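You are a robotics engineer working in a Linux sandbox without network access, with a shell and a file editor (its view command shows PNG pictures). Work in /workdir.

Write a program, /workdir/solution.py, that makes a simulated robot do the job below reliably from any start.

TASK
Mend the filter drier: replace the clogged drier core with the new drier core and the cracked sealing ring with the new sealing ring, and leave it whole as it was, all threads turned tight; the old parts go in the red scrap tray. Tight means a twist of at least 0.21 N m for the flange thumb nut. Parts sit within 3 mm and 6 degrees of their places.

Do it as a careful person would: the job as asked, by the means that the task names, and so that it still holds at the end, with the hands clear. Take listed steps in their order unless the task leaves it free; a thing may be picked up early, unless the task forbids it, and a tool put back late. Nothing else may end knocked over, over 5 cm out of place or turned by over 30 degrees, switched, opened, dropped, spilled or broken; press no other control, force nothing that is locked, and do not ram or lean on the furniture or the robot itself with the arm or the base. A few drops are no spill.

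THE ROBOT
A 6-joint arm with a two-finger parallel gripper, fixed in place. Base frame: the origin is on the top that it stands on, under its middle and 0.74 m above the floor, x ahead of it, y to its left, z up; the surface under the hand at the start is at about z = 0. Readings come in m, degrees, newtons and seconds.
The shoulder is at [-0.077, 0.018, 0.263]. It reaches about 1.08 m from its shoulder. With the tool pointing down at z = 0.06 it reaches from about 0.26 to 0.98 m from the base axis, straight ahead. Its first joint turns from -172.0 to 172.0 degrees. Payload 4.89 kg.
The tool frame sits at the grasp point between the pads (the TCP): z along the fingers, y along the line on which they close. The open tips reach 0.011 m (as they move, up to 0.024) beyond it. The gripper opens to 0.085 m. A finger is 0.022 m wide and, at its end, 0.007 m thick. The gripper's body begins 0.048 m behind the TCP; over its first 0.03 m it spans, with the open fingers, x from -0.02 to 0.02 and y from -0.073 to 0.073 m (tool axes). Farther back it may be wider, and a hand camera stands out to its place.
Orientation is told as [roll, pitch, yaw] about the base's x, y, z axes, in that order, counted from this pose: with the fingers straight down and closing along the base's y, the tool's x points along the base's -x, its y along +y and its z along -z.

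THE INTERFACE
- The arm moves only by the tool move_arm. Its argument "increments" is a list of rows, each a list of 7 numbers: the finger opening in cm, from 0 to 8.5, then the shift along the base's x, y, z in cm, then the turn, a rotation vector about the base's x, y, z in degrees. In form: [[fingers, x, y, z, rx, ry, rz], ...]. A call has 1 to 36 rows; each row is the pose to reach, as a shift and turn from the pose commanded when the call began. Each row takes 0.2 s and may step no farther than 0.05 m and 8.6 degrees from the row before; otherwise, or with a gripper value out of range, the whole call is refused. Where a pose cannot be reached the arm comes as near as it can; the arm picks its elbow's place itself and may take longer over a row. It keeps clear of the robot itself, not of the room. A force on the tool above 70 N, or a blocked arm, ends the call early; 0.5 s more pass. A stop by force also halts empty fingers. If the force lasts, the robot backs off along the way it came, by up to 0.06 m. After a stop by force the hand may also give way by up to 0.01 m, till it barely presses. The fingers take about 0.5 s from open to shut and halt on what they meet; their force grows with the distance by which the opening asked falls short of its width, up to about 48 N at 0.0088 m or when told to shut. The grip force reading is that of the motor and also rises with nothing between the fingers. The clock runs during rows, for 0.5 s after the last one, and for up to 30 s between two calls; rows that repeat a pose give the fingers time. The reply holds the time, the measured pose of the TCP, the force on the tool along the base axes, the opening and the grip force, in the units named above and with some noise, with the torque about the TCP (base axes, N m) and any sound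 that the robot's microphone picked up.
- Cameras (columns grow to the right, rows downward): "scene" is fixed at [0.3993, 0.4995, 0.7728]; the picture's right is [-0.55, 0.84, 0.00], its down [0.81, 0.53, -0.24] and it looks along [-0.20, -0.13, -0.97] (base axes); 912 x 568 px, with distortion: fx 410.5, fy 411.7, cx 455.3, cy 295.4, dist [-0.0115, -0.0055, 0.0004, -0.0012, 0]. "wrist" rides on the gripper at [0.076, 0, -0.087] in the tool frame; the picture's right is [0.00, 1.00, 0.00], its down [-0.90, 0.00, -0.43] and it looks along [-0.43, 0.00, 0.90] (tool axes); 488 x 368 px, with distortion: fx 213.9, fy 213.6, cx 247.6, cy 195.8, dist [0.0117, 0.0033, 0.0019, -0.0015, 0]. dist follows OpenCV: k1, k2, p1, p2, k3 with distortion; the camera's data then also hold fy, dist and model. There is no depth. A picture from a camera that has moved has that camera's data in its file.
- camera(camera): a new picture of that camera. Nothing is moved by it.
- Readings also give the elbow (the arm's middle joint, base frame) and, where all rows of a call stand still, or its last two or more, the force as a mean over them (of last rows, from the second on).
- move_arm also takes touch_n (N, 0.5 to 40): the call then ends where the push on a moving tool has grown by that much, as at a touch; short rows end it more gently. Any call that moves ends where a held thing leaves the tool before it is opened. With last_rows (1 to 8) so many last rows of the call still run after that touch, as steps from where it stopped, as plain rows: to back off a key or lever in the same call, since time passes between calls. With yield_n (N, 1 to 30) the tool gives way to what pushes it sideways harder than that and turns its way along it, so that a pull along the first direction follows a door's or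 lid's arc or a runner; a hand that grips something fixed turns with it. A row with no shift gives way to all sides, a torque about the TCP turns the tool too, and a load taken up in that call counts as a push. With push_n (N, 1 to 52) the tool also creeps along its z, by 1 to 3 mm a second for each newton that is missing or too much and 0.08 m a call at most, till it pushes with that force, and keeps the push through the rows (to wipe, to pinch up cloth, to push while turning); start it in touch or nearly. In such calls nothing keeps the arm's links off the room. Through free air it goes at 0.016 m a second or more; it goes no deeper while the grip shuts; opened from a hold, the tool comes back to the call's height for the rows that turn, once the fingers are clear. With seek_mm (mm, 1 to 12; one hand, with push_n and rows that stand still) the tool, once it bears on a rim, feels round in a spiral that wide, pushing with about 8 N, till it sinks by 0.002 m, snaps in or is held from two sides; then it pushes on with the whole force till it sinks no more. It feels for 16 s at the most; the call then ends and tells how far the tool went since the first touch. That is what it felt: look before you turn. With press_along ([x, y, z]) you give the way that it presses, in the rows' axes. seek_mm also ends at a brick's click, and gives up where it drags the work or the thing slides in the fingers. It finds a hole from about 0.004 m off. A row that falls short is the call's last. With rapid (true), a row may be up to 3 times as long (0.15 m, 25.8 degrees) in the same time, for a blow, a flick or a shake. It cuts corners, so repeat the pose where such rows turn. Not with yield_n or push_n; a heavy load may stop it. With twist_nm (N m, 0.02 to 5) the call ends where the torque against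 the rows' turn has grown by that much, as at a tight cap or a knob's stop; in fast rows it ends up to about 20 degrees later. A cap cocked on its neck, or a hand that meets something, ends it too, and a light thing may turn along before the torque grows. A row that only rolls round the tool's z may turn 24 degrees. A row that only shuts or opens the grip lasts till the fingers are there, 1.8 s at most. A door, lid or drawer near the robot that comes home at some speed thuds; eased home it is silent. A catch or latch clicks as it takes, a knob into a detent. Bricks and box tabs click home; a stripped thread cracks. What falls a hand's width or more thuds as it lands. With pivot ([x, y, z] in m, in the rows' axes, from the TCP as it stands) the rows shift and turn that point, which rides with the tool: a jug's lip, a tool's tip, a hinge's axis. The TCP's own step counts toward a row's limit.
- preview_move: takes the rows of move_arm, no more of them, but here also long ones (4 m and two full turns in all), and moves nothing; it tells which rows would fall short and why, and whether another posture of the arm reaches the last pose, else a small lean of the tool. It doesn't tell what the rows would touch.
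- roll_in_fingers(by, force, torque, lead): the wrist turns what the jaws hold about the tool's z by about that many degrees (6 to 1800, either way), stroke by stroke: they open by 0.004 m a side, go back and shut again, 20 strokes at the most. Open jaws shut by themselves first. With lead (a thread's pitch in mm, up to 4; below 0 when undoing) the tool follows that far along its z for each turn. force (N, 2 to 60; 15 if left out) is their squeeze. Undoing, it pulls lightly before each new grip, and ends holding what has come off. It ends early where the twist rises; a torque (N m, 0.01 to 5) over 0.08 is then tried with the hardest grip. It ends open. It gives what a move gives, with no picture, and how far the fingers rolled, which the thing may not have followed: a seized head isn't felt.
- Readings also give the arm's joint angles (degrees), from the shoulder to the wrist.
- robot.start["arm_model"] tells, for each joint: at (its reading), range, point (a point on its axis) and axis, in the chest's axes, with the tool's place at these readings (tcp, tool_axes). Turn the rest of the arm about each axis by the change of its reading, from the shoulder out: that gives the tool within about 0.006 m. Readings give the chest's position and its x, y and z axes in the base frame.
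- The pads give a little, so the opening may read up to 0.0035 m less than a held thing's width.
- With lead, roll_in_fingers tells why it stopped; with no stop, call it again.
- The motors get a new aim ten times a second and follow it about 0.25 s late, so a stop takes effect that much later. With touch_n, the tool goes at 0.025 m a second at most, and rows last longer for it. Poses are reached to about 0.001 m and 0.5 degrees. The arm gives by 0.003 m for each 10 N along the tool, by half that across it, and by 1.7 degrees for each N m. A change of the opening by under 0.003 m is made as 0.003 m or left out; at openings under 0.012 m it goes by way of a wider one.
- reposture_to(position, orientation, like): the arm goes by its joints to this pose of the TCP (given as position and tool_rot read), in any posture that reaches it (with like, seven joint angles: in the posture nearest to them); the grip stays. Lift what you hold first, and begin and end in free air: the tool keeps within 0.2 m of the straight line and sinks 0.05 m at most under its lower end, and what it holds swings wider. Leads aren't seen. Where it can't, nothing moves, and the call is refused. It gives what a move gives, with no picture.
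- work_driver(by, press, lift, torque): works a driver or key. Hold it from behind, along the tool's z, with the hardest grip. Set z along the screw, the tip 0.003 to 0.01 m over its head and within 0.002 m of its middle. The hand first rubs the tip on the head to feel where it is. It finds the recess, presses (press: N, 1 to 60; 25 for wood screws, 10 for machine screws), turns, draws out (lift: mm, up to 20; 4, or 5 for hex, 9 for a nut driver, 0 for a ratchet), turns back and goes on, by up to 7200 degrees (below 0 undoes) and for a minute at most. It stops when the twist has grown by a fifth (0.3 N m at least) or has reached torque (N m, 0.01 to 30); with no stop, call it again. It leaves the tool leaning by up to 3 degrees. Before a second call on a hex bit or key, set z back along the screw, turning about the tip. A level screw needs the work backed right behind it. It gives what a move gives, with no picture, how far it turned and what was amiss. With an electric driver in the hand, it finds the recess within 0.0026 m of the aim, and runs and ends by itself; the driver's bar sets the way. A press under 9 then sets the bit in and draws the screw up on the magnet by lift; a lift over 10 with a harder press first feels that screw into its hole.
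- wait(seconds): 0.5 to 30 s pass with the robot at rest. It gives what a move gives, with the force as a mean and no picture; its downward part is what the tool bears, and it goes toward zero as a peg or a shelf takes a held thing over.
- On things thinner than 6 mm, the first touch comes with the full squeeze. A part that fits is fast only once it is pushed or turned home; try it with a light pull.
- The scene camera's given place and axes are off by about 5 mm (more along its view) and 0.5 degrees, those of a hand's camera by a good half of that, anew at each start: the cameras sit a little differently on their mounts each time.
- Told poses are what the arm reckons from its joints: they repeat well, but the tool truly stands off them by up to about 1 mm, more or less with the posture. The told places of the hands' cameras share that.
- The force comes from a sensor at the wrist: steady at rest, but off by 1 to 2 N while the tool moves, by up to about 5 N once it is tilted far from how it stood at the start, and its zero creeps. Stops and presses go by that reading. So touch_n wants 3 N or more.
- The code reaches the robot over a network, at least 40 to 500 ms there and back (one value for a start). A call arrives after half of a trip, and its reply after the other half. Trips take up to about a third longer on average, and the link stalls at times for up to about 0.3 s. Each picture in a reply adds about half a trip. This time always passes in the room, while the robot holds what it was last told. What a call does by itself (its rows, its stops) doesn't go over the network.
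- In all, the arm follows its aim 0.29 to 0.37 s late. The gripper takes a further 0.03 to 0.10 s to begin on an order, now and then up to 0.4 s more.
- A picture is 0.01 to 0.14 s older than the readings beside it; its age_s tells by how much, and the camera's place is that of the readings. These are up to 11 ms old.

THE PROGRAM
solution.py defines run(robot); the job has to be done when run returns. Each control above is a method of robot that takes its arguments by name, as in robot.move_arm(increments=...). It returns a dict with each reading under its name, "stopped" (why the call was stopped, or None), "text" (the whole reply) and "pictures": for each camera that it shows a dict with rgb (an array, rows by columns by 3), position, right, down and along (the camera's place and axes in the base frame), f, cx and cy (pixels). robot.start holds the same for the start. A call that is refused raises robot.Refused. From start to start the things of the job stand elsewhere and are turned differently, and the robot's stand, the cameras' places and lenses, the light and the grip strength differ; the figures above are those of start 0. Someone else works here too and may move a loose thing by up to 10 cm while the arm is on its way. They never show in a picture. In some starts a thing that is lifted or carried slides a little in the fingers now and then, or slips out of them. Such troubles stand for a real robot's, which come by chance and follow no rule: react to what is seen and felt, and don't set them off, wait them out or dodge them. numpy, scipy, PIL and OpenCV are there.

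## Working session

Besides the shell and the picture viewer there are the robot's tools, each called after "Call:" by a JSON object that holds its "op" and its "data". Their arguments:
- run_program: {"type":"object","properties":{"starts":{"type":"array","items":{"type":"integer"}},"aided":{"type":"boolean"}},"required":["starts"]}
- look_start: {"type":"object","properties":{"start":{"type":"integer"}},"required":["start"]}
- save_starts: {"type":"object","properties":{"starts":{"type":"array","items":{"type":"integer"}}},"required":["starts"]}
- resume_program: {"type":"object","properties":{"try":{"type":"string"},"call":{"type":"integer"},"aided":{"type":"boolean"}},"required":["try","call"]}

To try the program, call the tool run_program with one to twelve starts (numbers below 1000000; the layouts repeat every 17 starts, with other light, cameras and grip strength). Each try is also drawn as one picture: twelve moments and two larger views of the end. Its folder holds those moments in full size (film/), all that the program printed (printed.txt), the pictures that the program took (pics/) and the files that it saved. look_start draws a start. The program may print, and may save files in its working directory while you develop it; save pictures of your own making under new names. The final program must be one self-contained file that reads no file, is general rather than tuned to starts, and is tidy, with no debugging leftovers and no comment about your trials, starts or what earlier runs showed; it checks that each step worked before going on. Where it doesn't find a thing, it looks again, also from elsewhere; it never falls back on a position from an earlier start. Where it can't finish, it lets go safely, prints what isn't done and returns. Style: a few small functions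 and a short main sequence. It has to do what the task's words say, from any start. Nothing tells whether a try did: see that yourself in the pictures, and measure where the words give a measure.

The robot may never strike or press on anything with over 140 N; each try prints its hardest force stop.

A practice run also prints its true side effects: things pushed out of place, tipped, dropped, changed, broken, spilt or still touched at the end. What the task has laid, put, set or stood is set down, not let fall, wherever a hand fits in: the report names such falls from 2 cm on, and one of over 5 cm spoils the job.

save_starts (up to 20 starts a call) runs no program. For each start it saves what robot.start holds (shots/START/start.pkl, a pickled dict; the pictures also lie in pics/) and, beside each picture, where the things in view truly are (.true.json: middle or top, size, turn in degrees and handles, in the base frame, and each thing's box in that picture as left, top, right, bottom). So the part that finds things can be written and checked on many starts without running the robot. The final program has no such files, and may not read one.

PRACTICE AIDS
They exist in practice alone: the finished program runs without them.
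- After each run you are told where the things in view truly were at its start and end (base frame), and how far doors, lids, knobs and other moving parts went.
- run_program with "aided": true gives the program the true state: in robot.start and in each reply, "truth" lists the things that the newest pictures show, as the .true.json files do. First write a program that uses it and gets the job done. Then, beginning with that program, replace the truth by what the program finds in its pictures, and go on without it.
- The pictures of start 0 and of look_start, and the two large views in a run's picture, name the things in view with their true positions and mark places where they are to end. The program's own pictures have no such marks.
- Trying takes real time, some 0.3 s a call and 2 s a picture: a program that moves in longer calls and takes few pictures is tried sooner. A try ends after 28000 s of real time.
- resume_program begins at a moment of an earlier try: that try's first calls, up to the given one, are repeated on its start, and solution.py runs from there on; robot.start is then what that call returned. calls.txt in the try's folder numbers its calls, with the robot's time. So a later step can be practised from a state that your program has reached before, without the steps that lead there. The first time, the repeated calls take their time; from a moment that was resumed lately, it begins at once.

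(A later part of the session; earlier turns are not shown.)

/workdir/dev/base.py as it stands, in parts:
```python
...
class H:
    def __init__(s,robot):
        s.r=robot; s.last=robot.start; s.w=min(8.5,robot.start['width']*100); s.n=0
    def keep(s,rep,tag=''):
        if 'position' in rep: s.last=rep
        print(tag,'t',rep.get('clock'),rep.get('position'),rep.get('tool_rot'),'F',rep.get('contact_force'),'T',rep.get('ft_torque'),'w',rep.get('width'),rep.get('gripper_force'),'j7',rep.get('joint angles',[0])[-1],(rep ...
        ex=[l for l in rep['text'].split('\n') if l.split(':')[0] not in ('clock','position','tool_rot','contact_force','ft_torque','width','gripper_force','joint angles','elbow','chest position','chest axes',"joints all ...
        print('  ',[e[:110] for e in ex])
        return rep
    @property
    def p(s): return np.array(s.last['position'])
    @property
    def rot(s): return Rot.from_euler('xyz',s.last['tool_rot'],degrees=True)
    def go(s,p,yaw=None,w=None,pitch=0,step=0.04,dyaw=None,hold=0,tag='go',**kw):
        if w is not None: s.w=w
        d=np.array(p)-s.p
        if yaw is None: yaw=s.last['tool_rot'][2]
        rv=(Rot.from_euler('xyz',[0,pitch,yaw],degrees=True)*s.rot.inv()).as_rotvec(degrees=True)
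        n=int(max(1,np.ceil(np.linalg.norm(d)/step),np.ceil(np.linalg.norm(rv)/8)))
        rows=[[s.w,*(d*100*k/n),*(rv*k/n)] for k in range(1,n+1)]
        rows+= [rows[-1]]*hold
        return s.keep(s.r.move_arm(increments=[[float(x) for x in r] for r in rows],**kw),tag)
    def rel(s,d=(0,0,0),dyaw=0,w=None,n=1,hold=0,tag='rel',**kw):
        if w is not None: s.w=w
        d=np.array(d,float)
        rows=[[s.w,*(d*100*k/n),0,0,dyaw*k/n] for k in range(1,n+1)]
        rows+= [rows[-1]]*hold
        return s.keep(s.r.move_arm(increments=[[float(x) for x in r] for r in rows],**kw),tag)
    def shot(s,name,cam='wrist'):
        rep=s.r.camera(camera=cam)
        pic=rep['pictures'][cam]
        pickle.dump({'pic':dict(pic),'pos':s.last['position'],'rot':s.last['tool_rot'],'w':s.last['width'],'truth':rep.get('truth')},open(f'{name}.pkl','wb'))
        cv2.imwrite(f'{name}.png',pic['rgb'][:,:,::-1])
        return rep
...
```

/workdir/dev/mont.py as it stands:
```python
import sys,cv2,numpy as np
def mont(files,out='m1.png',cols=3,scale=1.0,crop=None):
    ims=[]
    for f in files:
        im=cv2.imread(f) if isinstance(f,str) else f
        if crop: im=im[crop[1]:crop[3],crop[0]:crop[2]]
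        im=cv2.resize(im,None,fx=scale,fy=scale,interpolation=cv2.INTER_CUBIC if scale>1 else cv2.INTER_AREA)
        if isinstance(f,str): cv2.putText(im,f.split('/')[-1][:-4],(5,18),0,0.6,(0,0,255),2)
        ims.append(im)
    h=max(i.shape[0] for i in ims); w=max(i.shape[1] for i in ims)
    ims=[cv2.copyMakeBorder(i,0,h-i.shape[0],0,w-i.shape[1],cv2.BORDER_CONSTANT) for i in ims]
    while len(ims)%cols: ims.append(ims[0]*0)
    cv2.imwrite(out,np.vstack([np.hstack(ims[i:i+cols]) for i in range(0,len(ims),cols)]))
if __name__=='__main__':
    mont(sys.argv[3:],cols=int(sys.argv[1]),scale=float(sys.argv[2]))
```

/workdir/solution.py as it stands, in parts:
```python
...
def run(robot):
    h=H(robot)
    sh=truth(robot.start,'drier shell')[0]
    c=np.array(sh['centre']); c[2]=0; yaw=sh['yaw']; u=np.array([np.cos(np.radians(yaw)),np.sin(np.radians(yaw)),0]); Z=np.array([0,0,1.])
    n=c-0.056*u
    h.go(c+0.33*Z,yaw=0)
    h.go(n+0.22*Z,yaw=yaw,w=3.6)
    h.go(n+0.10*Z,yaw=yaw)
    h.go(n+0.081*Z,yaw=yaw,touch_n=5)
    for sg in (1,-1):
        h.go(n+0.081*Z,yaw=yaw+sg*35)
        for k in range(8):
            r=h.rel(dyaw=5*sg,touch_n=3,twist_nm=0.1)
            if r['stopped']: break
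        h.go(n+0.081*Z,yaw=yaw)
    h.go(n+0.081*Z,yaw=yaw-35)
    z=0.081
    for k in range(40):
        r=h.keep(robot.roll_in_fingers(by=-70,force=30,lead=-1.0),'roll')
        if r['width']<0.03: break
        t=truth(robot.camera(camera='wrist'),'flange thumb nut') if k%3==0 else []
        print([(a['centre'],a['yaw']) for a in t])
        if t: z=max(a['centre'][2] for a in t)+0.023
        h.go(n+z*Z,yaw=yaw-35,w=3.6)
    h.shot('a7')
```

```bash
cd /workdir; head -34 runs/003_start0/printed.txt | cut -c1-200; grep '^\[(' runs/003_start0/printed.txt | cut -c1-40; grep ^roll runs/003_start0/printed.txt | cut -c1-200 | awk '{print $3,$6,$(NF-2),$NF}' | tr '\n' ';'; head -30 runs/003_start0/calls.txt | cut -c1-150
```

```text
go t 2.0 [0.1707, 0.5902, 0.3296] [0.0, 0.1, 0.0] F [0.1, 0.6, 0.1] T [-0.08, 0.01, 0.01] w 0.0853 0.0 j7 66.4    []
go t 5.5 [0.1692, 0.5333, 0.2206] [0.2, -0.1, 90.2] F [0.3, 0.7, 0.0] T [-0.1, 0.06, -0.01] w 0.0359 0.0 j7 -26.1    []
go t 7.3 [0.1701, 0.5342, 0.0994] [-0.2, -0.2, 90.0] F [0.8, 0.4, 0.2] T [-0.06, 0.12, 0.01] w 0.0359 0.0 j7 -25.9    []
go t 9.1 [0.1701, 0.5341, 0.0814] [-0.2, -0.2, 90.0] F [0.0, 0.3, 0.4] T [-0.04, 0.0, 0.0] w 0.0359 0.0 j7 -25.9    []
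go t 11.2 [0.1696, 0.5341, 0.0808] [0.0, 0.2, 125.0] F [0.1, 0.4, 0.4] T [-0.04, 0.02, -0.01] w 0.0359 0.0 j7 -60.8    []
rel t 12.5 [0.1696, 0.5341, 0.0809] [0.0, 0.2, 129.8] F [0.3, 0.4, -0.2] T [-0.05, 0.06, -0.01] w 0.0359 0.1 j7 -65.5    []
rel t 13.7 [0.1699, 0.5339, 0.0808] [0.1, 0.2, 134.7] F [1.6, -0.7, 0.4] T [0.05, 0.11, -0.06] w 0.0365 0.2 j7 -70.5    []
rel t 15.2 [0.1719, 0.5333, 0.0809] [0.1, 0.2, 137.8] F [0.3, 0.4, 0.0] T [-0.04, 0.04, -0.02] w 0.0359 0.1 j7 -73.8    ['stopped in row 1: the torque grew by the amount asked; the commanded pose is n
go t 17.4 [0.17, 0.5341, 0.0809] [0.0, 0.2, 89.8] F [0.6, 0.4, 0.1] T [-0.04, 0.08, -0.02] w 0.0359 0.1 j7 -25.6    []
go t 19.5 [0.17, 0.5343, 0.0806] [0.0, 0.2, 55.0] F [0.1, 0.4, 0.2] T [-0.03, 0.0, -0.01] w 0.0359 0.0 j7 9.2    []
rel t 20.7 [0.17, 0.5343, 0.0806] [0.0, 0.2, 50.2] F [0.1, 0.6, -0.2] T [-0.08, 0.03, -0.02] w 0.0359 0.0 j7 13.9    []
rel t 22.2 [0.1701, 0.5341, 0.0804] [0.0, 0.1, 46.9] F [0.4, -0.4, -0.1] T [-0.01, 0.07, 0.0] w 0.0359 0.1 j7 17.2    ['stopped in row 1: the force on the tool changed by as much as was asked; the com
go t 24.5 [0.17, 0.5343, 0.0814] [0.1, 0.2, 90.4] F [0.3, 0.5, 0.2] T [-0.06, 0.03, -0.02] w 0.0359 0.1 j7 -26.3    []
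go t 26.5 [0.17, 0.5339, 0.0805] [-0.2, -0.1, 54.6] F [0.1, 0.3, 0.2] T [-0.03, 0.02, 0.0] w 0.0359 0.1 j7 9.6    []
roll t 34.3 [0.1697, 0.5337, 0.0814] [0.0, 0.0, 124.6] F [-0.1, 0.6, 0.0] T [-0.07, -0.01, -0.01] w 0.044 0.1 j7 -60.4    ['mean force: [-0.02, 0.38, 0.19]', 'fingers rolled: -70.0', 'strokes: 2']
[([0.17, 0.534, 0.058], 161.0), ([0.17, 0.646, 0.058], 90.0)]
go t 37.8 [0.1696, 0.5338, 0.0805] [-0.1, 0.0, 55.2] F [0.4, 0.4, 0.3] T [-0.05, 0.06, -0.02] w 0.0359 0.0 j7 9.0    []
roll t 45.8 [0.1696, 0.5337, 0.0807] [-0.1, 0.0, 125.2] F [0.0, 0.5, 0.2] T [-0.05, 0.0, 0.0] w 0.0443 0.1 j7 -61.1    ['mean force: [0.07, 0.61, 0.08]', 'fingers rolled: -70.0', 'strokes: 2']
[]
go t 48.7 [0.1701, 0.534, 0.0807] [0.1, 0.1, 54.9] F [0.3, 0.3, -0.1] T [-0.04, 0.04, 0.0] w 0.0367 0.1 j7 9.1    []
roll t 56.4 [0.1704, 0.5347, 0.081] [0.3, -0.1, 124.9] F [-0.1, 0.5, 0.4] T [-0.06, 0.01, -0.02] w 0.0421 0.2 j7 -60.9    ['mean force: [-0.06, 0.56, 0.16]', 'fingers rolled: -70.0', 'strokes: 2']
[]
go t 59.3 [0.1696, 0.5341, 0.0809] [-0.3, 0.1, 54.9] F [0.2, 0.5, 0.2] T [-0.07, 0.02, 0.0] w 0.0359 0.0 j7 9.4    []
roll t 66.7 [0.1695, 0.5337, 0.0814] [-0.2, 0.1, 124.9] F [0.0, 0.2, 0.2] T [-0.04, 0.01, 0.0] w 0.0448 0.1 j7 -60.6    ['mean force: [-0.15, 0.19, 0.1]', 'fingers rolled: -70.0', 'strokes: 2']
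[([0.17, 0.534, 0.059], 16.0), ([0.17, 0.646, 0.058], 90.0)]
go t 70.2 [0.1695, 0.534, 0.0817] [-0.1, 0.1, 55.3] F [0.3, 0.3, -0.1] T [-0.05, 0.04, -0.03] w 0.0356 0.1 j7 8.8    []
roll t 77.9 [0.1695, 0.5339, 0.082] [0.1, 0.0, 125.3] F [0.4, 0.1, 0.1] T [0.0, 0.06, -0.01] w 0.0421 0.1 j7 -61.1    ['mean force: [0.58, 0.22, 0.01]', 'fingers rolled: -70.0', 'strokes: 2']
[]
go t 80.8 [0.1703, 0.534, 0.0817] [-0.1, 0.0, 54.9] F [0.0, 0.2, 0.3] T [-0.02, 0.0, -0.03] w 0.0359 0.0 j7 9.2    []
roll t 88.2 [0.1692, 0.534, 0.0823] [0.0, -0.1, 124.9] F [0.0, 0.5, 0.3] T [-0.05, 0.0, -0.01] w 0.0448 0.0 j7 -60.8    ['mean force: [-0.06, 0.39, 0.4]', 'fingers rolled: -70.0', 'strokes: 2']
[]
go t 91.0 [0.1698, 0.5344, 0.082] [-0.1, -0.1, 55.1] F [0.3, -0.1, 0.3] T [0.02, 0.05, -0.01] w 0.0359 0.1 j7 9.1    []
roll t 98.5 [0.1692, 0.5344, 0.0824] [-0.2, 0.2, 125.0] F [0.0, 0.1, 0.3] T [-0.01, -0.01, -0.02] w 0.0421 0.0 j7 -60.6    ['mean force: [-0.03, 0.19, -0.2]', 'fingers rolled: -70.0', 'strokes: 2']
[([0.17, 0.534, 0.06], -146.0), ([0.17, 0.646, 0.058], 90.0)]
[([0.17, 0.534, 0.058], 161.0), ([0.17, 
[([0.17, 0.534, 0.059], 16.0), ([0.17, 0
[([0.17, 0.534, 0.06], -146.0), ([0.17, 
[([0.17, 0.534, 0.061], 59.0), ([0.17, 0
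[([0.17, 0.534, 0.061], -101.0), ([0.17,
[([0.17, 0.534, 0.062], 104.0), ([0.17, 
[([0.17, 0.534, 0.063], -56.0), ([0.17, 
[([0.17, 0.534, 0.063], 149.0), ([0.17, 
[([0.17, 0.534, 0.064], -10.0), ([0.17, 
[([0.17, 0.534, 0.065], -165.0), ([0.17,
[([0.17, 0.534, 0.066], 34.0), ([0.17, 0
[([0.17, 0.534, 0.066], -122.0), ([0.17,
[([0.17, 0.534, 0.066], 79.0), ([0.17, 0
[([0.17, 0.534, 0.066], -78.0), ([0.17, 
34.3 0.0814] -70.0', 2'];45.8 0.0807] -70.0', 2'];56.4 0.081] -70.0', 2'];66.7 0.0814] -70.0', 2'];77.9 0.082] -70.0', 2'];88.2 0.0823] -70.0', 2'];98.5 0.0824] -70.0', 2'];109.7 0.0837] -70.0', 2'];120.3 0.0835] -70.0', 2'];130.9 0.0836] -70.0', 2'];142.4 0.0835] -70.0', 2'];153.0 0.0847] -70.0', 2'];163.9 0.0847] -70.0', 2'];174.9 0.0843] -70.0', 2'];185.5 0.0838] -70.0', 2'];195.8 0.0843] -70.0', 2'];207.0 0.0851] -70.0', 2'];217.7 0.0862] -70.0', 2'];228.0 0.085] -70.0', 2'];239.2 0.0862] -70.0', 2'];249.8 0.0863] -70.0', 2'];260.4 0.0864] -70.0', 2'];271.6 0.0865] -70.0', 2'];282.2 0.0859] -70.0', 2'];292.8 0.0867] -70.0', 2'];304.4 0.0867] -70.0', 2'];315.0 0.0877] -70.0', 2'];325.8 0.0875] -70.0', 2'];337.1 0.0878] -70.0', 2'];347.4 0.0884] -70.0', 2'];358.2 0.0885] -70.0', 2'];369.8 0.0892] -70.0', 2'];380.4 0.0891] -70.0', 2'];390.7 0.0896] -70.0', 2'];401.9 0.0892] -70.0', 2'];412.2 0.0887] -70.0', 2'];422.8 0.0892] -70.0', 2'];434.0 0.0891] -70.0', 2'];444.6 0.0891] -70.0', 2'];455.1 0.0898] -70.0', 2'];1 2.0 s move_arm
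2 5.5 s move_arm
3 7.3 s move_arm
4 9.1 s move_arm
5 11.2 s move_arm
6 12.5 s move_arm
7 13.7 s move_arm
8 15.2 s move_arm
9 17.4 s move_arm
10 19.5 s move_arm
11 20.7 s move_arm
12 22.2 s move_arm
13 24.5 s move_arm
14 26.5 s move_arm
15 34.3 s roll_in_fingers
16 34.7 s camera
17 37.8 s move_arm
18 45.8 s roll_in_fingers
19 48.7 s move_arm
20 56.4 s roll_in_fingers
21 59.3 s move_arm
22 66.7 s roll_in_fingers
23 67.1 s camera
24 70.2 s move_arm
25 77.9 s roll_in_fingers
26 80.8 s move_arm
27 88.2 s roll_in_fingers
28 91.0 s move_arm
29 98.5 s roll_in_fingers
30 98.9 s camera
```

```bash
cd /workdir; python3 - <<'EOF'
s=open('dev/base.py').read()
a=s.index("    def go("); b=s.index("    def rel(")
s=s[:a]+'''    @property
    def yaw(s):
        j=s.last['joint angles']; y=s.last['tool_rot'][2]
        return y+360*round((j[0]-j[6]-y)/360)
    def go(s,p,yaw=None,w=None,step=0.04,hold=0,tag='go',**kw):
        if w is not None: s.w=w
        d=np.array(p)-s.p
        if yaw is None: yaw=s.yaw
        dy=yaw-s.yaw
        lev=(Rot.from_euler('z',s.yaw,degrees=True)*s.rot.inv()).as_rotvec(degrees=True)
        n=int(max(1,np.ceil(np.linalg.norm(d)/step),np.ceil(abs(dy)/8)))
        rows=[[s.w,*(d*100*k/n),*(Rot.from_euler('z',dy*k/n,degrees=True)*Rot.from_rotvec(lev*k/n,degrees=True)).as_rotvec(degrees=True)] for k in range(1,n+1)]
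        rows+= [rows[-1]]*hold
        return s.rows(rows,tag,**kw)
    def rows(s,rows,tag='rows',**kw):
        return s.keep(s.r.move_arm(increments=[[float(x) for x in r] for r in rows],**kw),tag)
    def tr(s,name=None):
        t=s.r.camera(camera='wrist')['truth']
        t=[a for a in t if name is None or name in a['name']]
        print('TRUTH',[(a['name'],a.get('centre'),a['yaw'],a.get('tilt'))+((a['size'],a.get('foot_top_z')) if name is None else ()) for a in t]); return t
'''+s[b:]
s+='Z=np.array([0,0,1.])\n'
open('dev/base.py','w').write(s)
EOF
cat > dev/e3.py <<'EOF'
def run(robot):
    h=H(robot)
    c=np.array([.17,.59,0]); yaw=90; u=np.array([0,1.,0]); v=np.array([1.,0,0])
    n=c-0.056*u
    h.go(n+0.085*Z,yaw=yaw,w=3.6)
    h.rel(w=0,hold=3)
    h.shot('b0')
    for k in range(6):
        h.rel((0,0,0.002),hold=2); 
    h.tr('nut')
    h.rel((0,0,0.02),touch_n=6)
    h.shot('b1')
    h.go(n+0.12*Z+0.12*v)
    h.shot('b2')
    h.go(n+0.04*Z+0.12*v)
    h.go(n+0.015*Z+0.12*v,touch_n=4,step=0.003)
    h.rel(w=3.6,hold=2)
    h.tr('nut')
    h.go(n+0.2*Z+0.12*v)
    n=c+0.056*u
    h.go(n+0.2*Z,yaw=-90)
    h.go(n+0.1*Z,yaw=-90)
    h.shot('b3')
    h.go(n+0.081*Z,yaw=-90,touch_n=5)
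    h.go(n+0.081*Z,yaw=-104)
    S=50; tot=0
    for k in range(16):
        rows=[]
        for i in range(3):
            rows+=[[0,0,0,0,0,0,0]]+[[0,0,0,0,0,0,S*a/3] for a in (1,2,3,3)]+[[3.6,0,0,0,0,0,S]]+[[3.6,0,0,0,0,0,S*a/3] for a in (2,1,0,0)]
        h.rows(rows); tot+=3*S
        h.w=3.6
        if k%2==0: h.tr('nut')
        h.go(n+(0.081+min(0.008,tot/360*0.00125))*Z,yaw=-104)
    h.go(n+0.085*Z,yaw=-90)
    h.rel(w=0,hold=3)
    h.rel((0,0,0.03),touch_n=6)
    h.tr('nut')
EOF
cat dev/base.py dev/e3.py > solution.py
```

```text
(no output)
```

Call:
{"op": "resume_program", "data": {"try": "003_start0", "call": 109, "aided": true}}

```text
start 0: the program ran to its end; ended at 675 s after 68 calls; force stops 0; side effects: fd nut1 is still touched; picture: runs/004_start0/film.png
truly, at the start (base frame, m): new drier core middle [0.262, 0.361, 0.038], turned 111.0 degrees; new sealing ring middle [0.019, 0.611, 0.004], turned 176.0 degrees; drier shell middle [0.17, 0.59, 0.103], turned 90.0 degrees; flange thumb nut middle [0.17, 0.534, 0.058], turned 90.0 degrees; flange thumb nut middle [0.17, 0.646, 0.058], turned 90.0 degrees; scrap top [0.17, 0.85, 0.004], turned 90.0 degrees; drier leaflet middle [-0.194, 0.59, 0.243], turned 90.0 degrees
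truly, at the end (base frame, m): new drier core middle [0.262, 0.361, 0.038], turned 111.0 degrees; new sealing ring middle [0.019, 0.611, 0.004], turned 176.0 degrees; drier shell middle [0.17, 0.59, 0.103], turned 90.0 degrees; flange thumb nut middle [0.29, 0.534, 0.008], turned -78.0 degrees; flange thumb nut middle [0.17, 0.646, 0.066], turned 92.0 degrees; scrap top [0.17, 0.85, 0.004], turned 90.0 degrees; red scrap tray middle [0.17, 0.85, 0.015], turned 90.0 degrees; drier leaflet middle [-0.194, 0.59, 0.243], turned 90.0 degrees
t 614.6 [0.171, 0.646, 0.086] [-0.2, 0.1, -103.8] F [0.3, -0.1, -0.2] T [0.03, 0.06, -0.03] w 0.0359 0.0 j7 172.2    []
TRUTH [('flange thumb nut', [0.29, 0.534, 0.008], -78.0, 0), ('flange thumb nut', [0.17, 0.646, 0.063], 124.0, 0)]
go t 616.5 [0.1696, 0.6461, 0.0869] [0.2, -0.2, -104.2] F [0.5, -0.2, -0.2] T [0.04, 0.07, -0.02] w 0.0359 0.1 j7 172.9    []
rows t 626.1 [0.1694, 0.6458, 0.087] [0.3, -0.2, -104.2] F [0.4, -0.2, -0.2] T [0.03, 0.05, -0.01] w 0.0359 0.0 j7 172.9    []
go t 627.4 [0.1701, 0.6467, 0.0872] [-0.1, 0.2, -104.1] F [0.3, -0.1, -0.6] T [0.03, 0.05, -0.01] w 0.0359 0.1 j7 172.6    []
rows t 636.3 [0.1706, 0.6468, 0.0873] [-0.2, 0.0, -104.1] F [0.6, -0.8, -0.5] T [0.11, 0.1, -0.01] w 0.0359 0.2 j7 172.6    []
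TRUTH [('flange thumb nut', [0.29, 0.534, 0.008], -78.0, 0), ('flange thumb nut', [0.17, 0.646, 0.064], 34.0, 0)]
go t 638.2 [0.1697, 0.6459, 0.088] [-0.2, 0.0, -104.0] F [0.4, -0.5, -0.4] T [0.07, 0.07, -0.03] w 0.0359 0.0 j7 172.5    []
rows t 647.2 [0.1696, 0.6458, 0.0876] [0.2, 0.2, -104.1] F [0.7, -0.3, -0.3] T [0.04, 0.12, -0.02] w 0.0359 0.0 j7 172.8    []
go t 648.5 [0.1696, 0.6456, 0.0886] [-0.2, -0.2, -104.0] F [0.5, -0.2, -0.3] T [0.04, 0.08, -0.03] w 0.0359 0.1 j7 172.5    []
rows t 657.5 [0.1695, 0.6456, 0.0884] [-0.1, -0.3, -103.7] F [0.0, -0.1, -0.3] T [0.02, 0.01, -0.01] w 0.0359 0.0 j7 172.3    []
TRUTH [('flange thumb nut', [0.29, 0.534, 0.008], -78.0, 0), ('flange thumb nut', [0.17, 0.646, 0.065], -57.0, 0)]
go t 659.4 [0.1701, 0.6463, 0.0885] [0.3, 0.1, -104.2] F [0.3, -0.2, -0.2] T [0.02, 0.02, -0.02] w 0.0359 0.0 j7 172.8    []
rows t 668.2 [0.1704, 0.6463, 0.0889] [0.1, 0.1, -104.2] F [-0.1, -0.1, -0.3] T [0.02, -0.01, -0.03] w 0.0359 0.2 j7 172.7    []
go t 669.4 [0.1699, 0.6458, 0.0888] [0.1, 0.1, -104.1] F [-0.2, 0.2, -0.1] T [-0.03, -0.01, -0.02] w 0.0359 0.0 j7 172.7    []
go t 670.9 [0.1702, 0.6464, 0.0854] [-0.1, -0.1, -89.7] F [0.3, -0.7, -0.1] T [0.09, 0.06, -0.01] w 0.0359 0.1 j7 158.2    []
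rel t 673.0 [0.1697, 0.6464, 0.0857] [-0.3, -0.1, -89.8] F [-2.0, -0.3, 0.2] T [0.06, 0.16, -0.05] w 0.0292 47.9 j7 158.3    ['mean force: [-1.35, -0.41, 0.1]']
rel t 674.4 [0.1695, 0.6459, 0.086] [-0.1, -0.2, -89.8] F [-0.3, -0.8, 0.4] T [-0.04, 0.07, -0.01] w 0.0281 47.9 j7 158.3    ['stopped in row 1: the force on the tool changed by as much as was asked; the commanded pose now lies on the ro']
TRUTH [('flange thumb nut', [0.29, 0.534, 0.008], -78.0, 0), ('flange thumb nut', [0.17, 0.646, 0.066], 92.0, 0)]
```

```bash
cd /workdir; head -34 runs/004_start0/printed.txt | cut -c1-230; grep TRUTH runs/004_start0/printed.txt | cut -c60-; d=runs/004_start0; python3 dev/mont.py 4 1 $d/b0.png $d/b1.png $d/b2.png $d/b3.png
```

```text
go t 461.4 [0.1698, 0.5345, 0.0849] [0.0, 0.1, 89.8] F [0.4, 0.1, 0.0] T [-0.04, 0.07, -0.02] w 0.0359 0.0 j7 -25.6    []
rel t 463.5 [0.1698, 0.5345, 0.0848] [0.0, 0.0, 89.8] F [0.2, 0.1, 0.3] T [-0.03, 0.06, -0.01] w 0.0297 48.0 j7 -25.7    ['mean force: [0.35, -0.07, 0.11]']
rel t 465.8 [0.1699, 0.5344, 0.0867] [0.0, 0.1, 89.8] F [0.2, -0.5, -1.1] T [0.08, 0.07, -0.02] w 0.0297 47.4 j7 -25.7    ['mean force: [0.22, -0.32, -1.0]']
rel t 467.4 [0.1699, 0.5343, 0.0883] [0.0, 0.1, 89.8] F [0.1, 0.2, -0.9] T [-0.03, 0.02, -0.02] w 0.0297 48.0 j7 -25.7    ['mean force: [0.03, 0.1, -0.97]']
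rel t 469.1 [0.1699, 0.5342, 0.0904] [0.0, 0.1, 89.8] F [0.1, 0.0, -1.1] T [0.02, 0.04, -0.01] w 0.0297 47.8 j7 -25.7    ['mean force: [0.32, -0.23, -1.07]']
rel t 470.8 [0.17, 0.5342, 0.0929] [0.0, 0.1, 89.8] F [0.4, 0.0, -0.7] T [0.01, 0.07, -0.01] w 0.0297 47.5 j7 -25.7    ['mean force: [0.35, -0.06, -0.79]']
rel t 472.4 [0.1699, 0.5341, 0.0944] [0.0, 0.1, 89.8] F [0.3, 0.3, -1.1] T [-0.04, 0.06, -0.03] w 0.0297 47.3 j7 -25.7    ['mean force: [0.39, 0.23, -1.19]']
rel t 474.1 [0.17, 0.5343, 0.0963] [0.0, 0.1, 89.8] F [0.1, 0.0, -1.0] T [0.02, 0.04, -0.02] w 0.0297 48.1 j7 -25.7    ['mean force: [0.28, -0.07, -0.89]']
TRUTH [('flange thumb nut', [0.17, 0.534, 0.077], -78.0, 0), ('flange thumb nut', [0.17, 0.646, 0.058], 90.0, 0)]
rel t 476.6 [0.17, 0.534, 0.1166] [0.0, 0.1, 89.8] F [0.3, -0.2, -1.2] T [0.04, 0.05, -0.03] w 0.0297 47.6 j7 -25.7    []
go t 479.1 [0.2906, 0.5342, 0.12] [0.0, 0.1, 89.8] F [0.0, 0.0, -1.0] T [-0.01, 0.0, -0.01] w 0.0297 47.9 j7 -36.5    []
go t 481.5 [0.2896, 0.5337, 0.0401] [0.0, 0.1, 89.8] F [0.4, -0.2, -0.6] T [0.03, 0.06, -0.02] w 0.0297 47.8 j7 -36.4    []
go t 483.8 [0.2898, 0.5341, 0.027] [0.0, 0.1, 89.8] F [0.3, 0.3, 0.5] T [0.0, 0.06, 0.0] w 0.0292 48.1 j7 -36.4    ['stopped in row 7: the force on the tool changed by as much as was asked; the commanded pose now lies on the ro']
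rel t 485.7 [0.2898, 0.5341, 0.0269] [0.0, 0.1, 89.8] F [0.1, 0.3, -0.2] T [-0.04, 0.02, 0.01] w 0.0365 0.0 j7 -36.4    ['mean force: [0.1, 0.1, 0.03]']
TRUTH [('flange thumb nut', [0.29, 0.534, 0.008], -78.0, 0), ('flange thumb nut', [0.17, 0.646, 0.058], 90.0, 0)]
go t 488.4 [0.2901, 0.5341, 0.2007] [-0.2, -0.2, 89.8] F [0.6, 0.2, -0.2] T [-0.03, 0.09, -0.05] w 0.0365 0.1 j7 -36.4    []
go t 494.1 [0.1699, 0.6458, 0.1995] [0.2, 0.0, -89.8] F [0.5, -0.6, -0.1] T [0.08, 0.08, -0.02] w 0.0365 0.0 j7 158.4    []
go t 495.7 [0.1703, 0.6463, 0.1] [0.2, -0.1, -89.9] F [0.2, 0.0, -0.2] T [0.01, 0.06, -0.01] w 0.0365 0.0 j7 158.4    []
go t 498.2 [0.1701, 0.6459, 0.0812] [-0.4, 0.0, -90.3] F [0.1, 0.1, -0.3] T [-0.01, 0.01, -0.02] w 0.0365 0.1 j7 158.7    []
go t 499.7 [0.1702, 0.6459, 0.0801] [0.3, 0.0, -103.9] F [0.6, -0.1, -0.1] T [0.01, 0.11, 0.0] w 0.0365 0.0 j7 172.6    []
rows t 508.7 [0.1693, 0.6462, 0.0807] [0.1, 0.1, -104.1] F [0.4, -0.1, -0.1] T [0.02, 0.07, 0.0] w 0.0359 0.1 j7 172.8    []
TRUTH [('flange thumb nut', [0.29, 0.534, 0.008], -78.0, 0), ('flange thumb nut', [0.17, 0.646, 0.059], -145.0, 0)]
go t 510.6 [0.1707, 0.646, 0.0815] [0.1, 0.1, -104.0] F [0.3, -0.4, -0.3] T [0.05, 0.06, 0.0] w 0.0359 0.1 j7 172.5    []
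rows t 519.6 [0.171, 0.646, 0.0816] [0.0, 0.1, -103.9] F [0.3, 0.2, 0.0] T [-0.02, 0.05, -0.01] w 0.0359 0.1 j7 172.4    []
go t 520.9 [0.1694, 0.6462, 0.0818] [0.0, 0.1, -103.8] F [0.5, 0.2, -0.6] T [-0.02, 0.09, 0.0] w 0.0359 0.0 j7 172.4    []
rows t 529.6 [0.1692, 0.6462, 0.0822] [0.2, 0.0, -104.0] F [0.5, -0.3, -0.8] T [0.06, 0.07, -0.02] w 0.0359 0.2 j7 172.7    []
TRUTH [('flange thumb nut', [0.29, 0.534, 0.008], -78.0, 0), ('flange thumb nut', [0.17, 0.646, 0.06], 123.0, 0)]
go t 531.5 [0.17, 0.6453, 0.0821] [0.2, 0.0, -103.9] F [0.4, 0.1, -0.7] T [0.0, 0.08, -0.01] w 0.0359 0.1 j7 172.5    []
rows t 540.5 [0.1703, 0.6461, 0.0824] [-0.1, -0.3, -104.1] F [0.5, -0.1, -0.4] T [0.01, 0.07, 0.0] w 0.0359 0.0 j7 172.6    []
go t 542.1 [0.1703, 0.6456, 0.0833] [-0.1, 0.3, -104.0] F [0.5, 0.5, 0.0] T [-0.06, 0.08, -0.01] w 0.0359 0.0 j7 172.4    []
rows t 551.0 [0.1696, 0.6455, 0.0827] [-0.2, 0.2, -103.7] F [0.5, -0.1, -0.3] T [0.02, 0.11, -0.02] w 0.0359 0.1 j7 172.2    []
TRUTH [('flange thumb nut', [0.29, 0.534, 0.008], -78.0, 0), ('flange thumb nut', [0.17, 0.646, 0.061], 35.0, 0)]
go t 553.0 [0.1705, 0.6462, 0.0837] [0.2, -0.2, -104.2] F [0.4, -0.1, -0.6] T [0.01, 0.08, 0.0] w 0.0359 0.1 j7 172.8    []
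rows t 561.9 [0.1708, 0.6459, 0.084] [0.1, 0.1, -104.0] F [0.0, 0.3, -0.3] T [-0.05, 0.03, -0.02] w 0.0359 0.1 j7 172.5    []
, ('flange thumb nut', [0.17, 0.646, 0.058], 90.0, 0)]
, ('flange thumb nut', [0.17, 0.646, 0.058], 90.0, 0)]
, ('flange thumb nut', [0.17, 0.646, 0.059], -145.0, 0)]
, ('flange thumb nut', [0.17, 0.646, 0.06], 123.0, 0)]
, ('flange thumb nut', [0.17, 0.646, 0.061], 35.0, 0)]
, ('flange thumb nut', [0.17, 0.646, 0.061], -56.0, 0)]
, ('flange thumb nut', [0.17, 0.646, 0.062], -145.0, 0)]
, ('flange thumb nut', [0.17, 0.646, 0.063], 124.0, 0)]
, ('flange thumb nut', [0.17, 0.646, 0.064], 34.0, 0)]
, ('flange thumb nut', [0.17, 0.646, 0.065], -57.0, 0)]
, ('flange thumb nut', [0.17, 0.646, 0.066], 92.0, 0)]
```

View /workdir/m1.png

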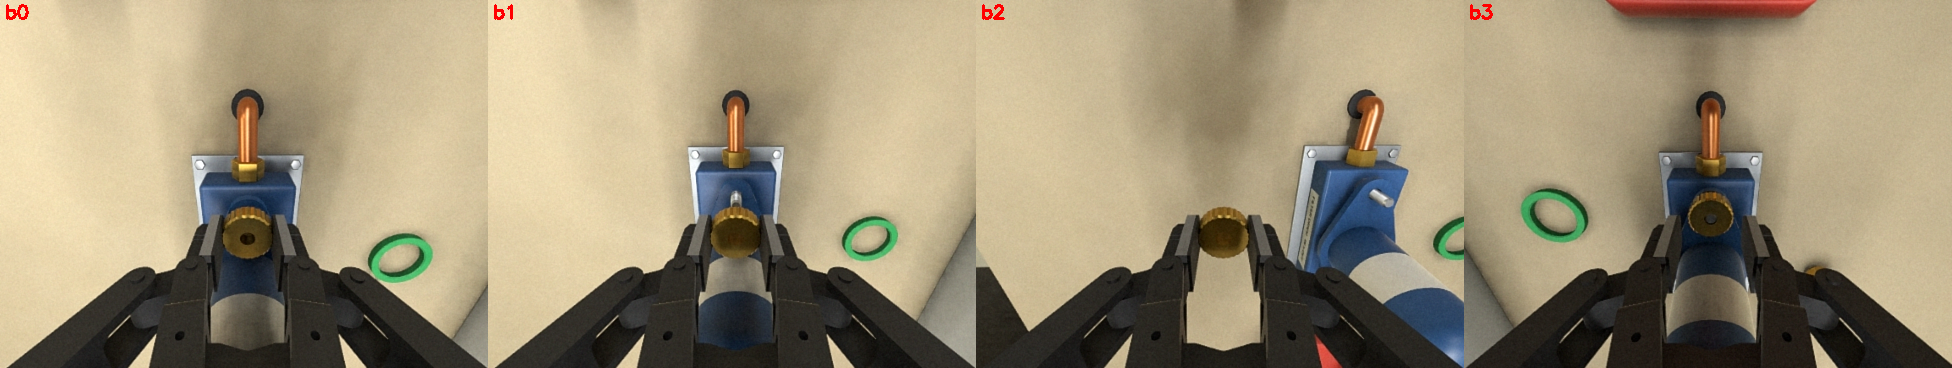

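```bash
cd /workdir; tail -2 runs/004_start0/calls.txt; cat > dev/e4.py <<'EOF'
def run(robot):
    h=H(robot)
    c=np.array([.17,.59,0]); yaw=90; u=np.array([0,1.,0]); v=np.array([1.,0,0])
    n=c+0.056*u
    h.rel(w=3.6,hold=1)
    for k in range(8):
        h.go(n+0.085*Z,yaw=-104,w=3.6)
        h.rows([[0,0,0,0,0,0,0]]+[[0,0,0,0,0,0,50*a/3] for a in (1,2,3,3)]); h.w=0
        r=h.rel((0,0,0.004),touch_n=4,hold=2)
        h.tr('nut')
        if not r['stopped']: break
        h.rel(w=3.6,hold=1)
    h.rel((0,0,0.02),touch_n=6)
    h.go(n+0.12*Z,yaw=-90)
    h.go(n+0.12*Z+0.12*v)
    h.go(n+0.035*Z+0.12*v)
    h.go(n+0.015*Z+0.12*v,touch_n=4,step=0.003)
    h.rel(w=3.6,hold=2)
    h.go(n+0.22*Z+0.12*v)
    h.go(c+0.22*Z,yaw=90,w=7)
    h.shot('c0')
    h.go(c+0.15*Z,yaw=90)
    h.go(c+0.125*Z,touch_n=4)
    h.shot('c1')
    h.rel(w=0,hold=3)
    h.shot('c2')
    h.rel((0,0,0.01),touch_n=20,hold=2)
    h.rel((0,0,0.1),touch_n=20,n=3)
    h.shot('c3'); h.shot('c3s','scene'); h.tr()
    p=c+0.2*v
    h.go(p+0.235*Z)
    h.go(p+0.095*Z)
    h.go(p+0.07*Z,touch_n=4,step=0.003)
    h.rel(w=8,hold=2)
    h.go(p+0.22*Z)
    h.go(c+0.22*Z,w=6); h.shot('c4'); h.tr()
    h.go(c+0.14*Z); h.shot('c5')
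    h.go(c+0.10*Z,touch_n=4); h.shot('c6')
    h.rel(w=0,hold=3)
    h.rel((0,0,0.01),touch_n=30,hold=2)
    h.rel((0,0,0.05),touch_n=30,n=2); h.shot('c7'); h.tr()
    p=c+0.29*u
    h.go(p+0.16*Z)
    h.go(p+0.075*Z); h.shot('c8')
    h.go(p+0.05*Z,touch_n=4,step=0.003)
    h.rel(w=6,hold=2)
    h.go(p+0.16*Z)
    h.go(c+0.16*Z,w=7); h.shot('c9'); h.tr()
    h.go(c+0.10*Z); h.shot('c10')
    h.go(c+0.07*Z+0.06*u); h.shot('c11')
EOF
cat dev/base.py dev/e4.py > solution.py
```

```text
176 674.4 s move_arm
177 674.9 s camera
```

Call:
{"op": "resume_program", "data": {"try": "004_start0", "call": 177, "aided": true}}

```text
start 0: the program ran to its end; ended at 801 s after 74 calls; force stops 0; side effects: none; picture: runs/005_start0/film.png
truly, at the start (base frame, m): new drier core middle [0.262, 0.361, 0.038], turned 111.0 degrees; new sealing ring middle [0.019, 0.611, 0.004], turned 176.0 degrees; drier shell middle [0.17, 0.59, 0.103], turned 90.0 degrees; flange thumb nut middle [0.17, 0.534, 0.058], turned 90.0 degrees; flange thumb nut middle [0.17, 0.646, 0.058], turned 90.0 degrees; scrap top [0.17, 0.85, 0.004], turned 90.0 degrees; drier leaflet middle [-0.194, 0.59, 0.243], turned 90.0 degrees
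truly, at the end (base frame, m): new drier core middle [0.262, 0.361, 0.038], turned 111.0 degrees; new sealing ring middle [0.019, 0.611, 0.004], turned 176.0 degrees; drier shell middle [0.37, 0.59, 0.059], turned 90.0 degrees; flange thumb nut middle [0.29, 0.534, 0.008], turned -78.0 degrees; flange thumb nut middle [0.29, 0.647, 0.008], turned 90.0 degrees; clogged drier core middle [0.171, 0.88, 0.042], turned 90.0 degrees; cracked sealing ring middle [0.17, 0.59, 0.04], turned 90.0 degrees; scrap top [0.17, 0.85, 0.004], turned 90.0 degrees; red scrap tray middle [0.17, 0.85, 0.015], turned 90.0 degrees; drier leaflet middle [-0.194, 0.59, 0.243], turned 90.0 degrees
0.0, 0.016]), ('flange thumb nut', [0.29, 0.647, 0.008], 90.0, 0, [0.028, 0.028, 0.016], [0.0, 0.016]), ('clogged drier core', [0.17, 0.59, 0.143], 90.0, 0, [0.037, 0.037, 0.075], [0.106, 0.181]), ('cracked sealing ring', [0.17, 0.59, 0.04], 90.0, 0, [0.055, 0.055, 0.008], [0.036, 0.044]), ('scrap', None, 90.0, None, [0.164, 0.124], None), ('red scrap tray', [0.17, 0.85, 0.015], 90.0, 0, [0.17, 0.13, 0.03], [0.0, 0.03]), ('drier leaflet', [-0.194, 0.59, 0.243], 90.0, 0, [0.42, 0.193, 0.265], [0.11, 0.375])]
go t 784.1 [0.1692, 0.8801, 0.1599] [-0.1, -0.1, 89.6] F [0.5, -0.5, -1.4] T [0.08, 0.08, 0.0] w 0.0367 47.2 j7 -15.3    []
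go t 785.7 [0.1707, 0.8801, 0.0753] [-0.1, -0.2, 89.6] F [0.5, -0.4, -1.5] T [0.05, 0.08, 0.0] w 0.0367 47.9 j7 -15.4    []
go t 789.1 [0.1703, 0.8806, 0.0581] [0.0, 0.1, 89.6] F [0.2, -0.5, -0.2] T [0.06, 0.04, 0.01] w 0.0367 48.0 j7 -15.5    ['stopped in row 9: the force on the tool changed by as much as was asked; the commanded pose now lies on the ro']
rel t 791.0 [0.1708, 0.8797, 0.058] [0.0, 0.1, 89.6] F [0.4, -0.5, -0.4] T [0.05, 0.06, 0.0] w 0.0605 0.2 j7 -15.5    ['mean force: [0.53, -0.36, -0.17]']
go t 792.6 [0.1695, 0.8799, 0.1599] [0.0, 0.1, 89.6] F [0.6, -0.4, -0.7] T [0.06, 0.11, -0.02] w 0.0605 0.1 j7 -15.4    []
go t 795.3 [0.1699, 0.59, 0.16] [0.0, -0.1, 89.6] F [0.4, 0.2, 0.2] T [-0.01, 0.08, -0.02] w 0.0705 0.1 j7 -23.1    []
TRUTH [('new drier core', [0.262, 0.361, 0.038], 111.0, 0, [0.037, 0.037, 0.075], [0.0, 0.075]), ('new sealing ring', [0.019, 0.611, 0.004], 176.0, 0, [0.055, 0.055, 0.008], [0.0, 0.008]), ('drier shell', [0.37, 0.59, 0.059], 90.0, 0, [0.136, 0.063, 0.118], [0.0, 0.118]), ('flange thumb nut', [0.29, 0.534, 0.008], -78.0, 0, [0.028, 0.028, 0.016], [0.0, 0.016]), ('flange thumb nut', [0.29, 0.647, 0.008], 90.0, 0, [0.028, 0.028, 0.016], [0.0, 0.016]), ('clogged drier core', [0.171, 0.88, 0.042], 90.0, 0, [0.037, 0.037, 0.075], [0.004, 0.079]), ('cracked sealing ring', [0.17, 0.59, 0.04], 90.0, 0, [0.055, 0.055, 0.008], [0.036, 0.044]), ('scrap', None, 90.0, None, [0.164, 0.124], None), ('red scrap tray', [0.17, 0.85, 0.015], 90.0, 0, [0.17, 0.13, 0.03], [0.0, 0.03]), ('drier leaflet', [-0.194, 0.59, 0.243], 90.0, 0, [0.42, 0.193, 0.265], [0.11, 0.375])]
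go t 798.1 [0.1705, 0.5902, 0.1001] [0.0, 0.1, 89.6] F [0.4, 0.5, -0.1] T [-0.08, 0.08, 0.0] w 0.0705 0.1 j7 -23.1    []
go t 800.2 [0.1697, 0.6497, 0.0698] [0.0, 0.3, 89.7] F [0.3, -0.6, 0.1] T [0.07, 0.06, -0.01] w 0.0705 0.1 j7 -20.9    []
```

```bash
cd /workdir; grep -v TRUTH runs/005_start0/printed.txt | head -48 | sed -e 's/stopped in row/STOP/; s/: the force on the tool.*//; s/T \[[^]]*\]//' | cut -c1-150; grep TRUTH runs/005_start0/printed.txt | head -5| cut -c60-130; d=runs/005_start0; python3 dev/mont.py 4 1 $d/c{0,1,2,3,4,5,6,7,8,9,10,11}.png
```

```text
rel t 676.8 [0.1704, 0.6465, 0.086] [-0.1, -0.1, -89.7] F [0.2, 0.0, -0.2]  w 0.0359 0.0 j7 158.2    ['mean force: [0.28, -0.37, 0.1]']
go t 678.2 [0.1698, 0.6458, 0.085] [-0.1, -0.1, -104.0] F [0.3, -0.4, -0.2]  w 0.0359 0.1 j7 172.5    []
rows t 680.5 [0.1697, 0.6457, 0.0849] [-0.1, -0.2, -54.1] F [0.2, -0.2, 0.1]  w 0.0292 48.0 j7 122.7    []
rel t 681.9 [0.1697, 0.6457, 0.0849] [0.0, -0.2, -54.1] F [0.2, -0.3, -0.1]  w 0.0292 47.9 j7 122.7    ['STOP 2
rel t 684.2 [0.1697, 0.6457, 0.0849] [0.0, -0.2, -54.1] F [0.3, -0.2, 0.0]  w 0.0365 0.0 j7 122.7    ['mean force: [0.25, -0.16, -0.04]']
go t 686.7 [0.1697, 0.6457, 0.0846] [0.0, -0.2, -104.2] F [0.4, -0.2, 0.1]  w 0.0365 0.1 j7 172.7    []
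rows t 689.8 [0.1695, 0.646, 0.0847] [-0.1, -0.2, -53.9] F [0.1, -1.2, -0.1]  w 0.0292 48.0 j7 122.5    []
rel t 691.2 [0.1695, 0.6463, 0.0848] [-0.2, -0.1, -53.9] F [-1.1, -0.4, 0.8]  w 0.0281 47.5 j7 122.5    ['STOP 2
rel t 694.4 [0.1693, 0.646, 0.0835] [-0.1, -0.2, -53.9] F [0.6, -0.4, 0.0]  w 0.0359 0.0 j7 122.5    ['mean force: [0.34, -0.52, -0.11]']
go t 696.8 [0.17, 0.6466, 0.0851] [-0.1, -0.2, -103.9] F [0.7, -0.4, -0.5]  w 0.0359 0.0 j7 172.5    []
rows t 699.1 [0.1697, 0.6458, 0.0849] [-0.3, -0.1, -54.8] F [-3.1, -1.9, 0.3]  w 0.0284 48.1 j7 123.4    []
rel t 700.5 [0.1697, 0.6457, 0.0849] [-0.2, -0.1, -55.0] F [0.1, -0.6, -0.5]  w 0.0284 48.2 j7 123.6    ['STOP 2
rel t 702.8 [0.1697, 0.6457, 0.0848] [-0.3, -0.1, -54.6] F [0.1, -0.5, -0.4]  w 0.0365 0.0 j7 123.2    ['mean force: [0.3, -0.3, -0.31]']
go t 705.3 [0.17, 0.6456, 0.0854] [0.0, 0.0, -104.4] F [0.4, -0.5, -0.8]  w 0.0365 0.0 j7 172.9    []
rows t 707.5 [0.1696, 0.6456, 0.0849] [-0.1, 0.0, -55.1] F [-0.5, -0.4, -0.3]  w 0.0284 48.2 j7 123.6    []
rel t 708.9 [0.1696, 0.6456, 0.085] [-0.1, 0.0, -55.0] F [0.5, -0.3, -0.3]  w 0.0281 47.4 j7 123.6    ['STOP 2
rel t 711.2 [0.1695, 0.6461, 0.0849] [-0.1, 0.0, -55.1] F [0.3, 0.0, -0.4]  w 0.0359 0.1 j7 123.6    ['mean force: [0.19, -0.19, -0.47]']
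go t 713.7 [0.1694, 0.646, 0.0847] [0.0, 0.0, -103.9] F [0.4, -0.9, -0.7]  w 0.0359 0.0 j7 172.5    []
rows t 716.0 [0.1698, 0.6461, 0.0849] [-0.1, -0.1, -54.1] F [0.4, -0.5, 0.1]  w 0.0275 48.0 j7 122.7    []
rel t 717.6 [0.1697, 0.646, 0.0887] [-0.1, -0.1, -54.2] F [0.5, 0.4, -1.4]  w 0.0275 47.9 j7 122.7    ['mean force: [0.28, -0.02, -1.25]']
rel t 720.2 [0.1698, 0.6459, 0.1093] [-0.1, -0.1, -54.2] F [0.6, -0.5, -1.1]  w 0.0275 47.5 j7 122.7    []
go t 722.2 [0.1695, 0.646, 0.1201] [0.3, 0.2, -89.7] F [0.3, -0.1, -1.0]  w 0.0275 47.5 j7 158.4    []
go t 724.1 [0.2915, 0.6454, 0.1194] [-0.1, -0.2, -89.7] F [-0.3, -0.4, -0.9]  w 0.0275 47.9 j7 148.7    []
go t 725.7 [0.2896, 0.6463, 0.0348] [-0.1, -0.1, -89.7] F [0.2, -0.5, -0.4]  w 0.0275 48.2 j7 148.9    []
go t 727.8 [0.2894, 0.6462, 0.0271] [-0.1, -0.2, -89.7] F [0.7, 0.7, 0.5]  w 0.0275 47.7 j7 148.9    ['STOP 5
rel t 729.6 [0.2894, 0.6462, 0.0271] [-0.1, -0.2, -89.7] F [0.6, 0.2, -0.3]  w 0.0359 0.0 j7 148.9    ['mean force: [0.62, 0.07, 0.03]']
go t 731.7 [0.2901, 0.6462, 0.2206] [0.0, 0.5, -89.7] F [0.1, 0.0, -0.4]  w 0.0359 0.1 j7 148.8    []
go t 737.3 [0.1695, 0.5895, 0.2191] [0.3, -0.1, 90.2] F [0.7, 0.0, -0.2]  w 0.0699 0.1 j7 -23.8    []
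go t 739.5 [0.1706, 0.5902, 0.1505] [-0.4, 0.0, 89.5] F [0.5, -0.4, 0.0]  w 0.0699 0.0 j7 -22.9    []
go t 741.6 [0.1695, 0.5901, 0.1248] [0.3, -0.1, 89.5] F [0.7, -0.2, -0.2]  w 0.0699 0.1 j7 -23.1    []
rel t 744.3 [0.1695, 0.59, 0.1252] [0.3, -0.2, 89.5] F [0.2, -0.4, 1.2]  w 0.0513 47.5 j7 -23.1    ['mean force: [0.21, -0.58, 0.61]']
rel t 746.8 [0.1696, 0.59, 0.1346] [0.3, -0.1, 89.5] F [0.2, -0.6, -5.2]  w 0.0513 47.8 j7 -23.1    ['mean force: [0.31, -0.41, -5.27]']
rel t 751.9 [0.17, 0.59, 0.2346] [0.3, -0.1, 89.5] F [0.7, -0.2, -5.1]  w 0.0513 47.4 j7 -23.1    []
go t 756.2 [0.3702, 0.5902, 0.2346] [-0.1, 0.1, 89.6] F [0.3, -0.4, -5.0]  w 0.0513 47.6 j7 -38.8    []
go t 758.1 [0.3695, 0.5903, 0.0958] [-0.2, 0.1, 89.6] F [0.7, -0.3, -4.6]  w 0.0513 47.5 j7 -38.8    []
go t 760.5 [0.3695, 0.5897, 0.0811] [0.2, -0.2, 89.6] F [0.3, -0.2, -4.7]  w 0.0513 47.2 j7 -39.0    ['STOP 7
rel t 762.4 [0.3695, 0.5897, 0.0813] [0.2, -0.3, 89.6] F [0.3, -0.7, -0.5]  w 0.0805 0.1 j7 -39.0    ['mean force: [0.31, -0.44, -1.28]']
go t 764.2 [0.3698, 0.5899, 0.2203] [0.1, 0.2, 89.6] F [0.5, -0.5, -0.6]  w 0.0805 0.1 j7 -38.9    []
go t 766.3 [0.17, 0.5901, 0.2194] [-0.4, 0.0, 89.6] F [0.8, -0.2, -0.4]  w 0.0605 0.0 j7 -22.8    []
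go t 769.1 [0.1704, 0.5901, 0.14] [0.1, 0.2, 89.5] F [0.6, 0.2, 0.2]  w 0.0605 0.1 j7 -23.1    []
go t 772.4 [0.1701, 0.59, 0.1] [0.1, 0.2, 89.6] F [-0.1, -0.3, 0.2]  w 0.0605 0.0 j7 -23.1    []
rel t 775.2 [0.1701, 0.59, 0.1002] [0.3, -0.2, 89.6] F [0.5, -0.1, 0.0]  w 0.0367 48.1 j7 -23.2    ['mean force: [0.4, -0.07, 0.07]']
rel t 777.0 [0.1704, 0.5902, 0.1106] [0.4, -0.2, 89.6] F [0.5, -0.3, -1.5]  w 0.0367 47.2 j7 -23.2    ['mean force: [0.6, -0.28, -1.68]']
rel t 780.1 [0.17, 0.5898, 0.1602] [0.4, -0.2, 89.6] F [0.7, -0.3, -1.4]  w 0.0367 47.9 j7 -23.2    []
go t 784.1 [0.1692, 0.8801, 0.1599] [-0.1, -0.1, 89.6] F [0.5, -0.5, -1.4]  w 0.0367 47.2 j7 -15.3    []
go t 785.7 [0.1707, 0.8801, 0.0753] [-0.1, -0.2, 89.6] F [0.5, -0.4, -1.5]  w 0.0367 47.9 j7 -15.4    []
go t 789.1 [0.1703, 0.8806, 0.0581] [0.0, 0.1, 89.6] F [0.2, -0.5, -0.2]  w 0.0367 48.0 j7 -15.5    ['STOP 9
rel t 791.0 [0.1708, 0.8797, 0.058] [0.0, 0.1, 89.6] F [0.4, -0.5, -0.4]  w 0.0605 0.2 j7 -15.5    ['mean force: [0.53, -0.36, -0.17]']
, ('flange thumb nut', [0.17, 0.646, 0.066], 92.0, 0)]
, ('flange thumb nut', [0.17, 0.646, 0.066], 79.0, 1)]
, ('flange thumb nut', [0.17, 0.646, 0.066], 75.0, 0)]
, ('flange thumb nut', [0.17, 0.646, 0.066], 82.0, 0)]
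, ('flange thumb nut', [0.17, 0.646, 0.069], 125.0, 0)]
```

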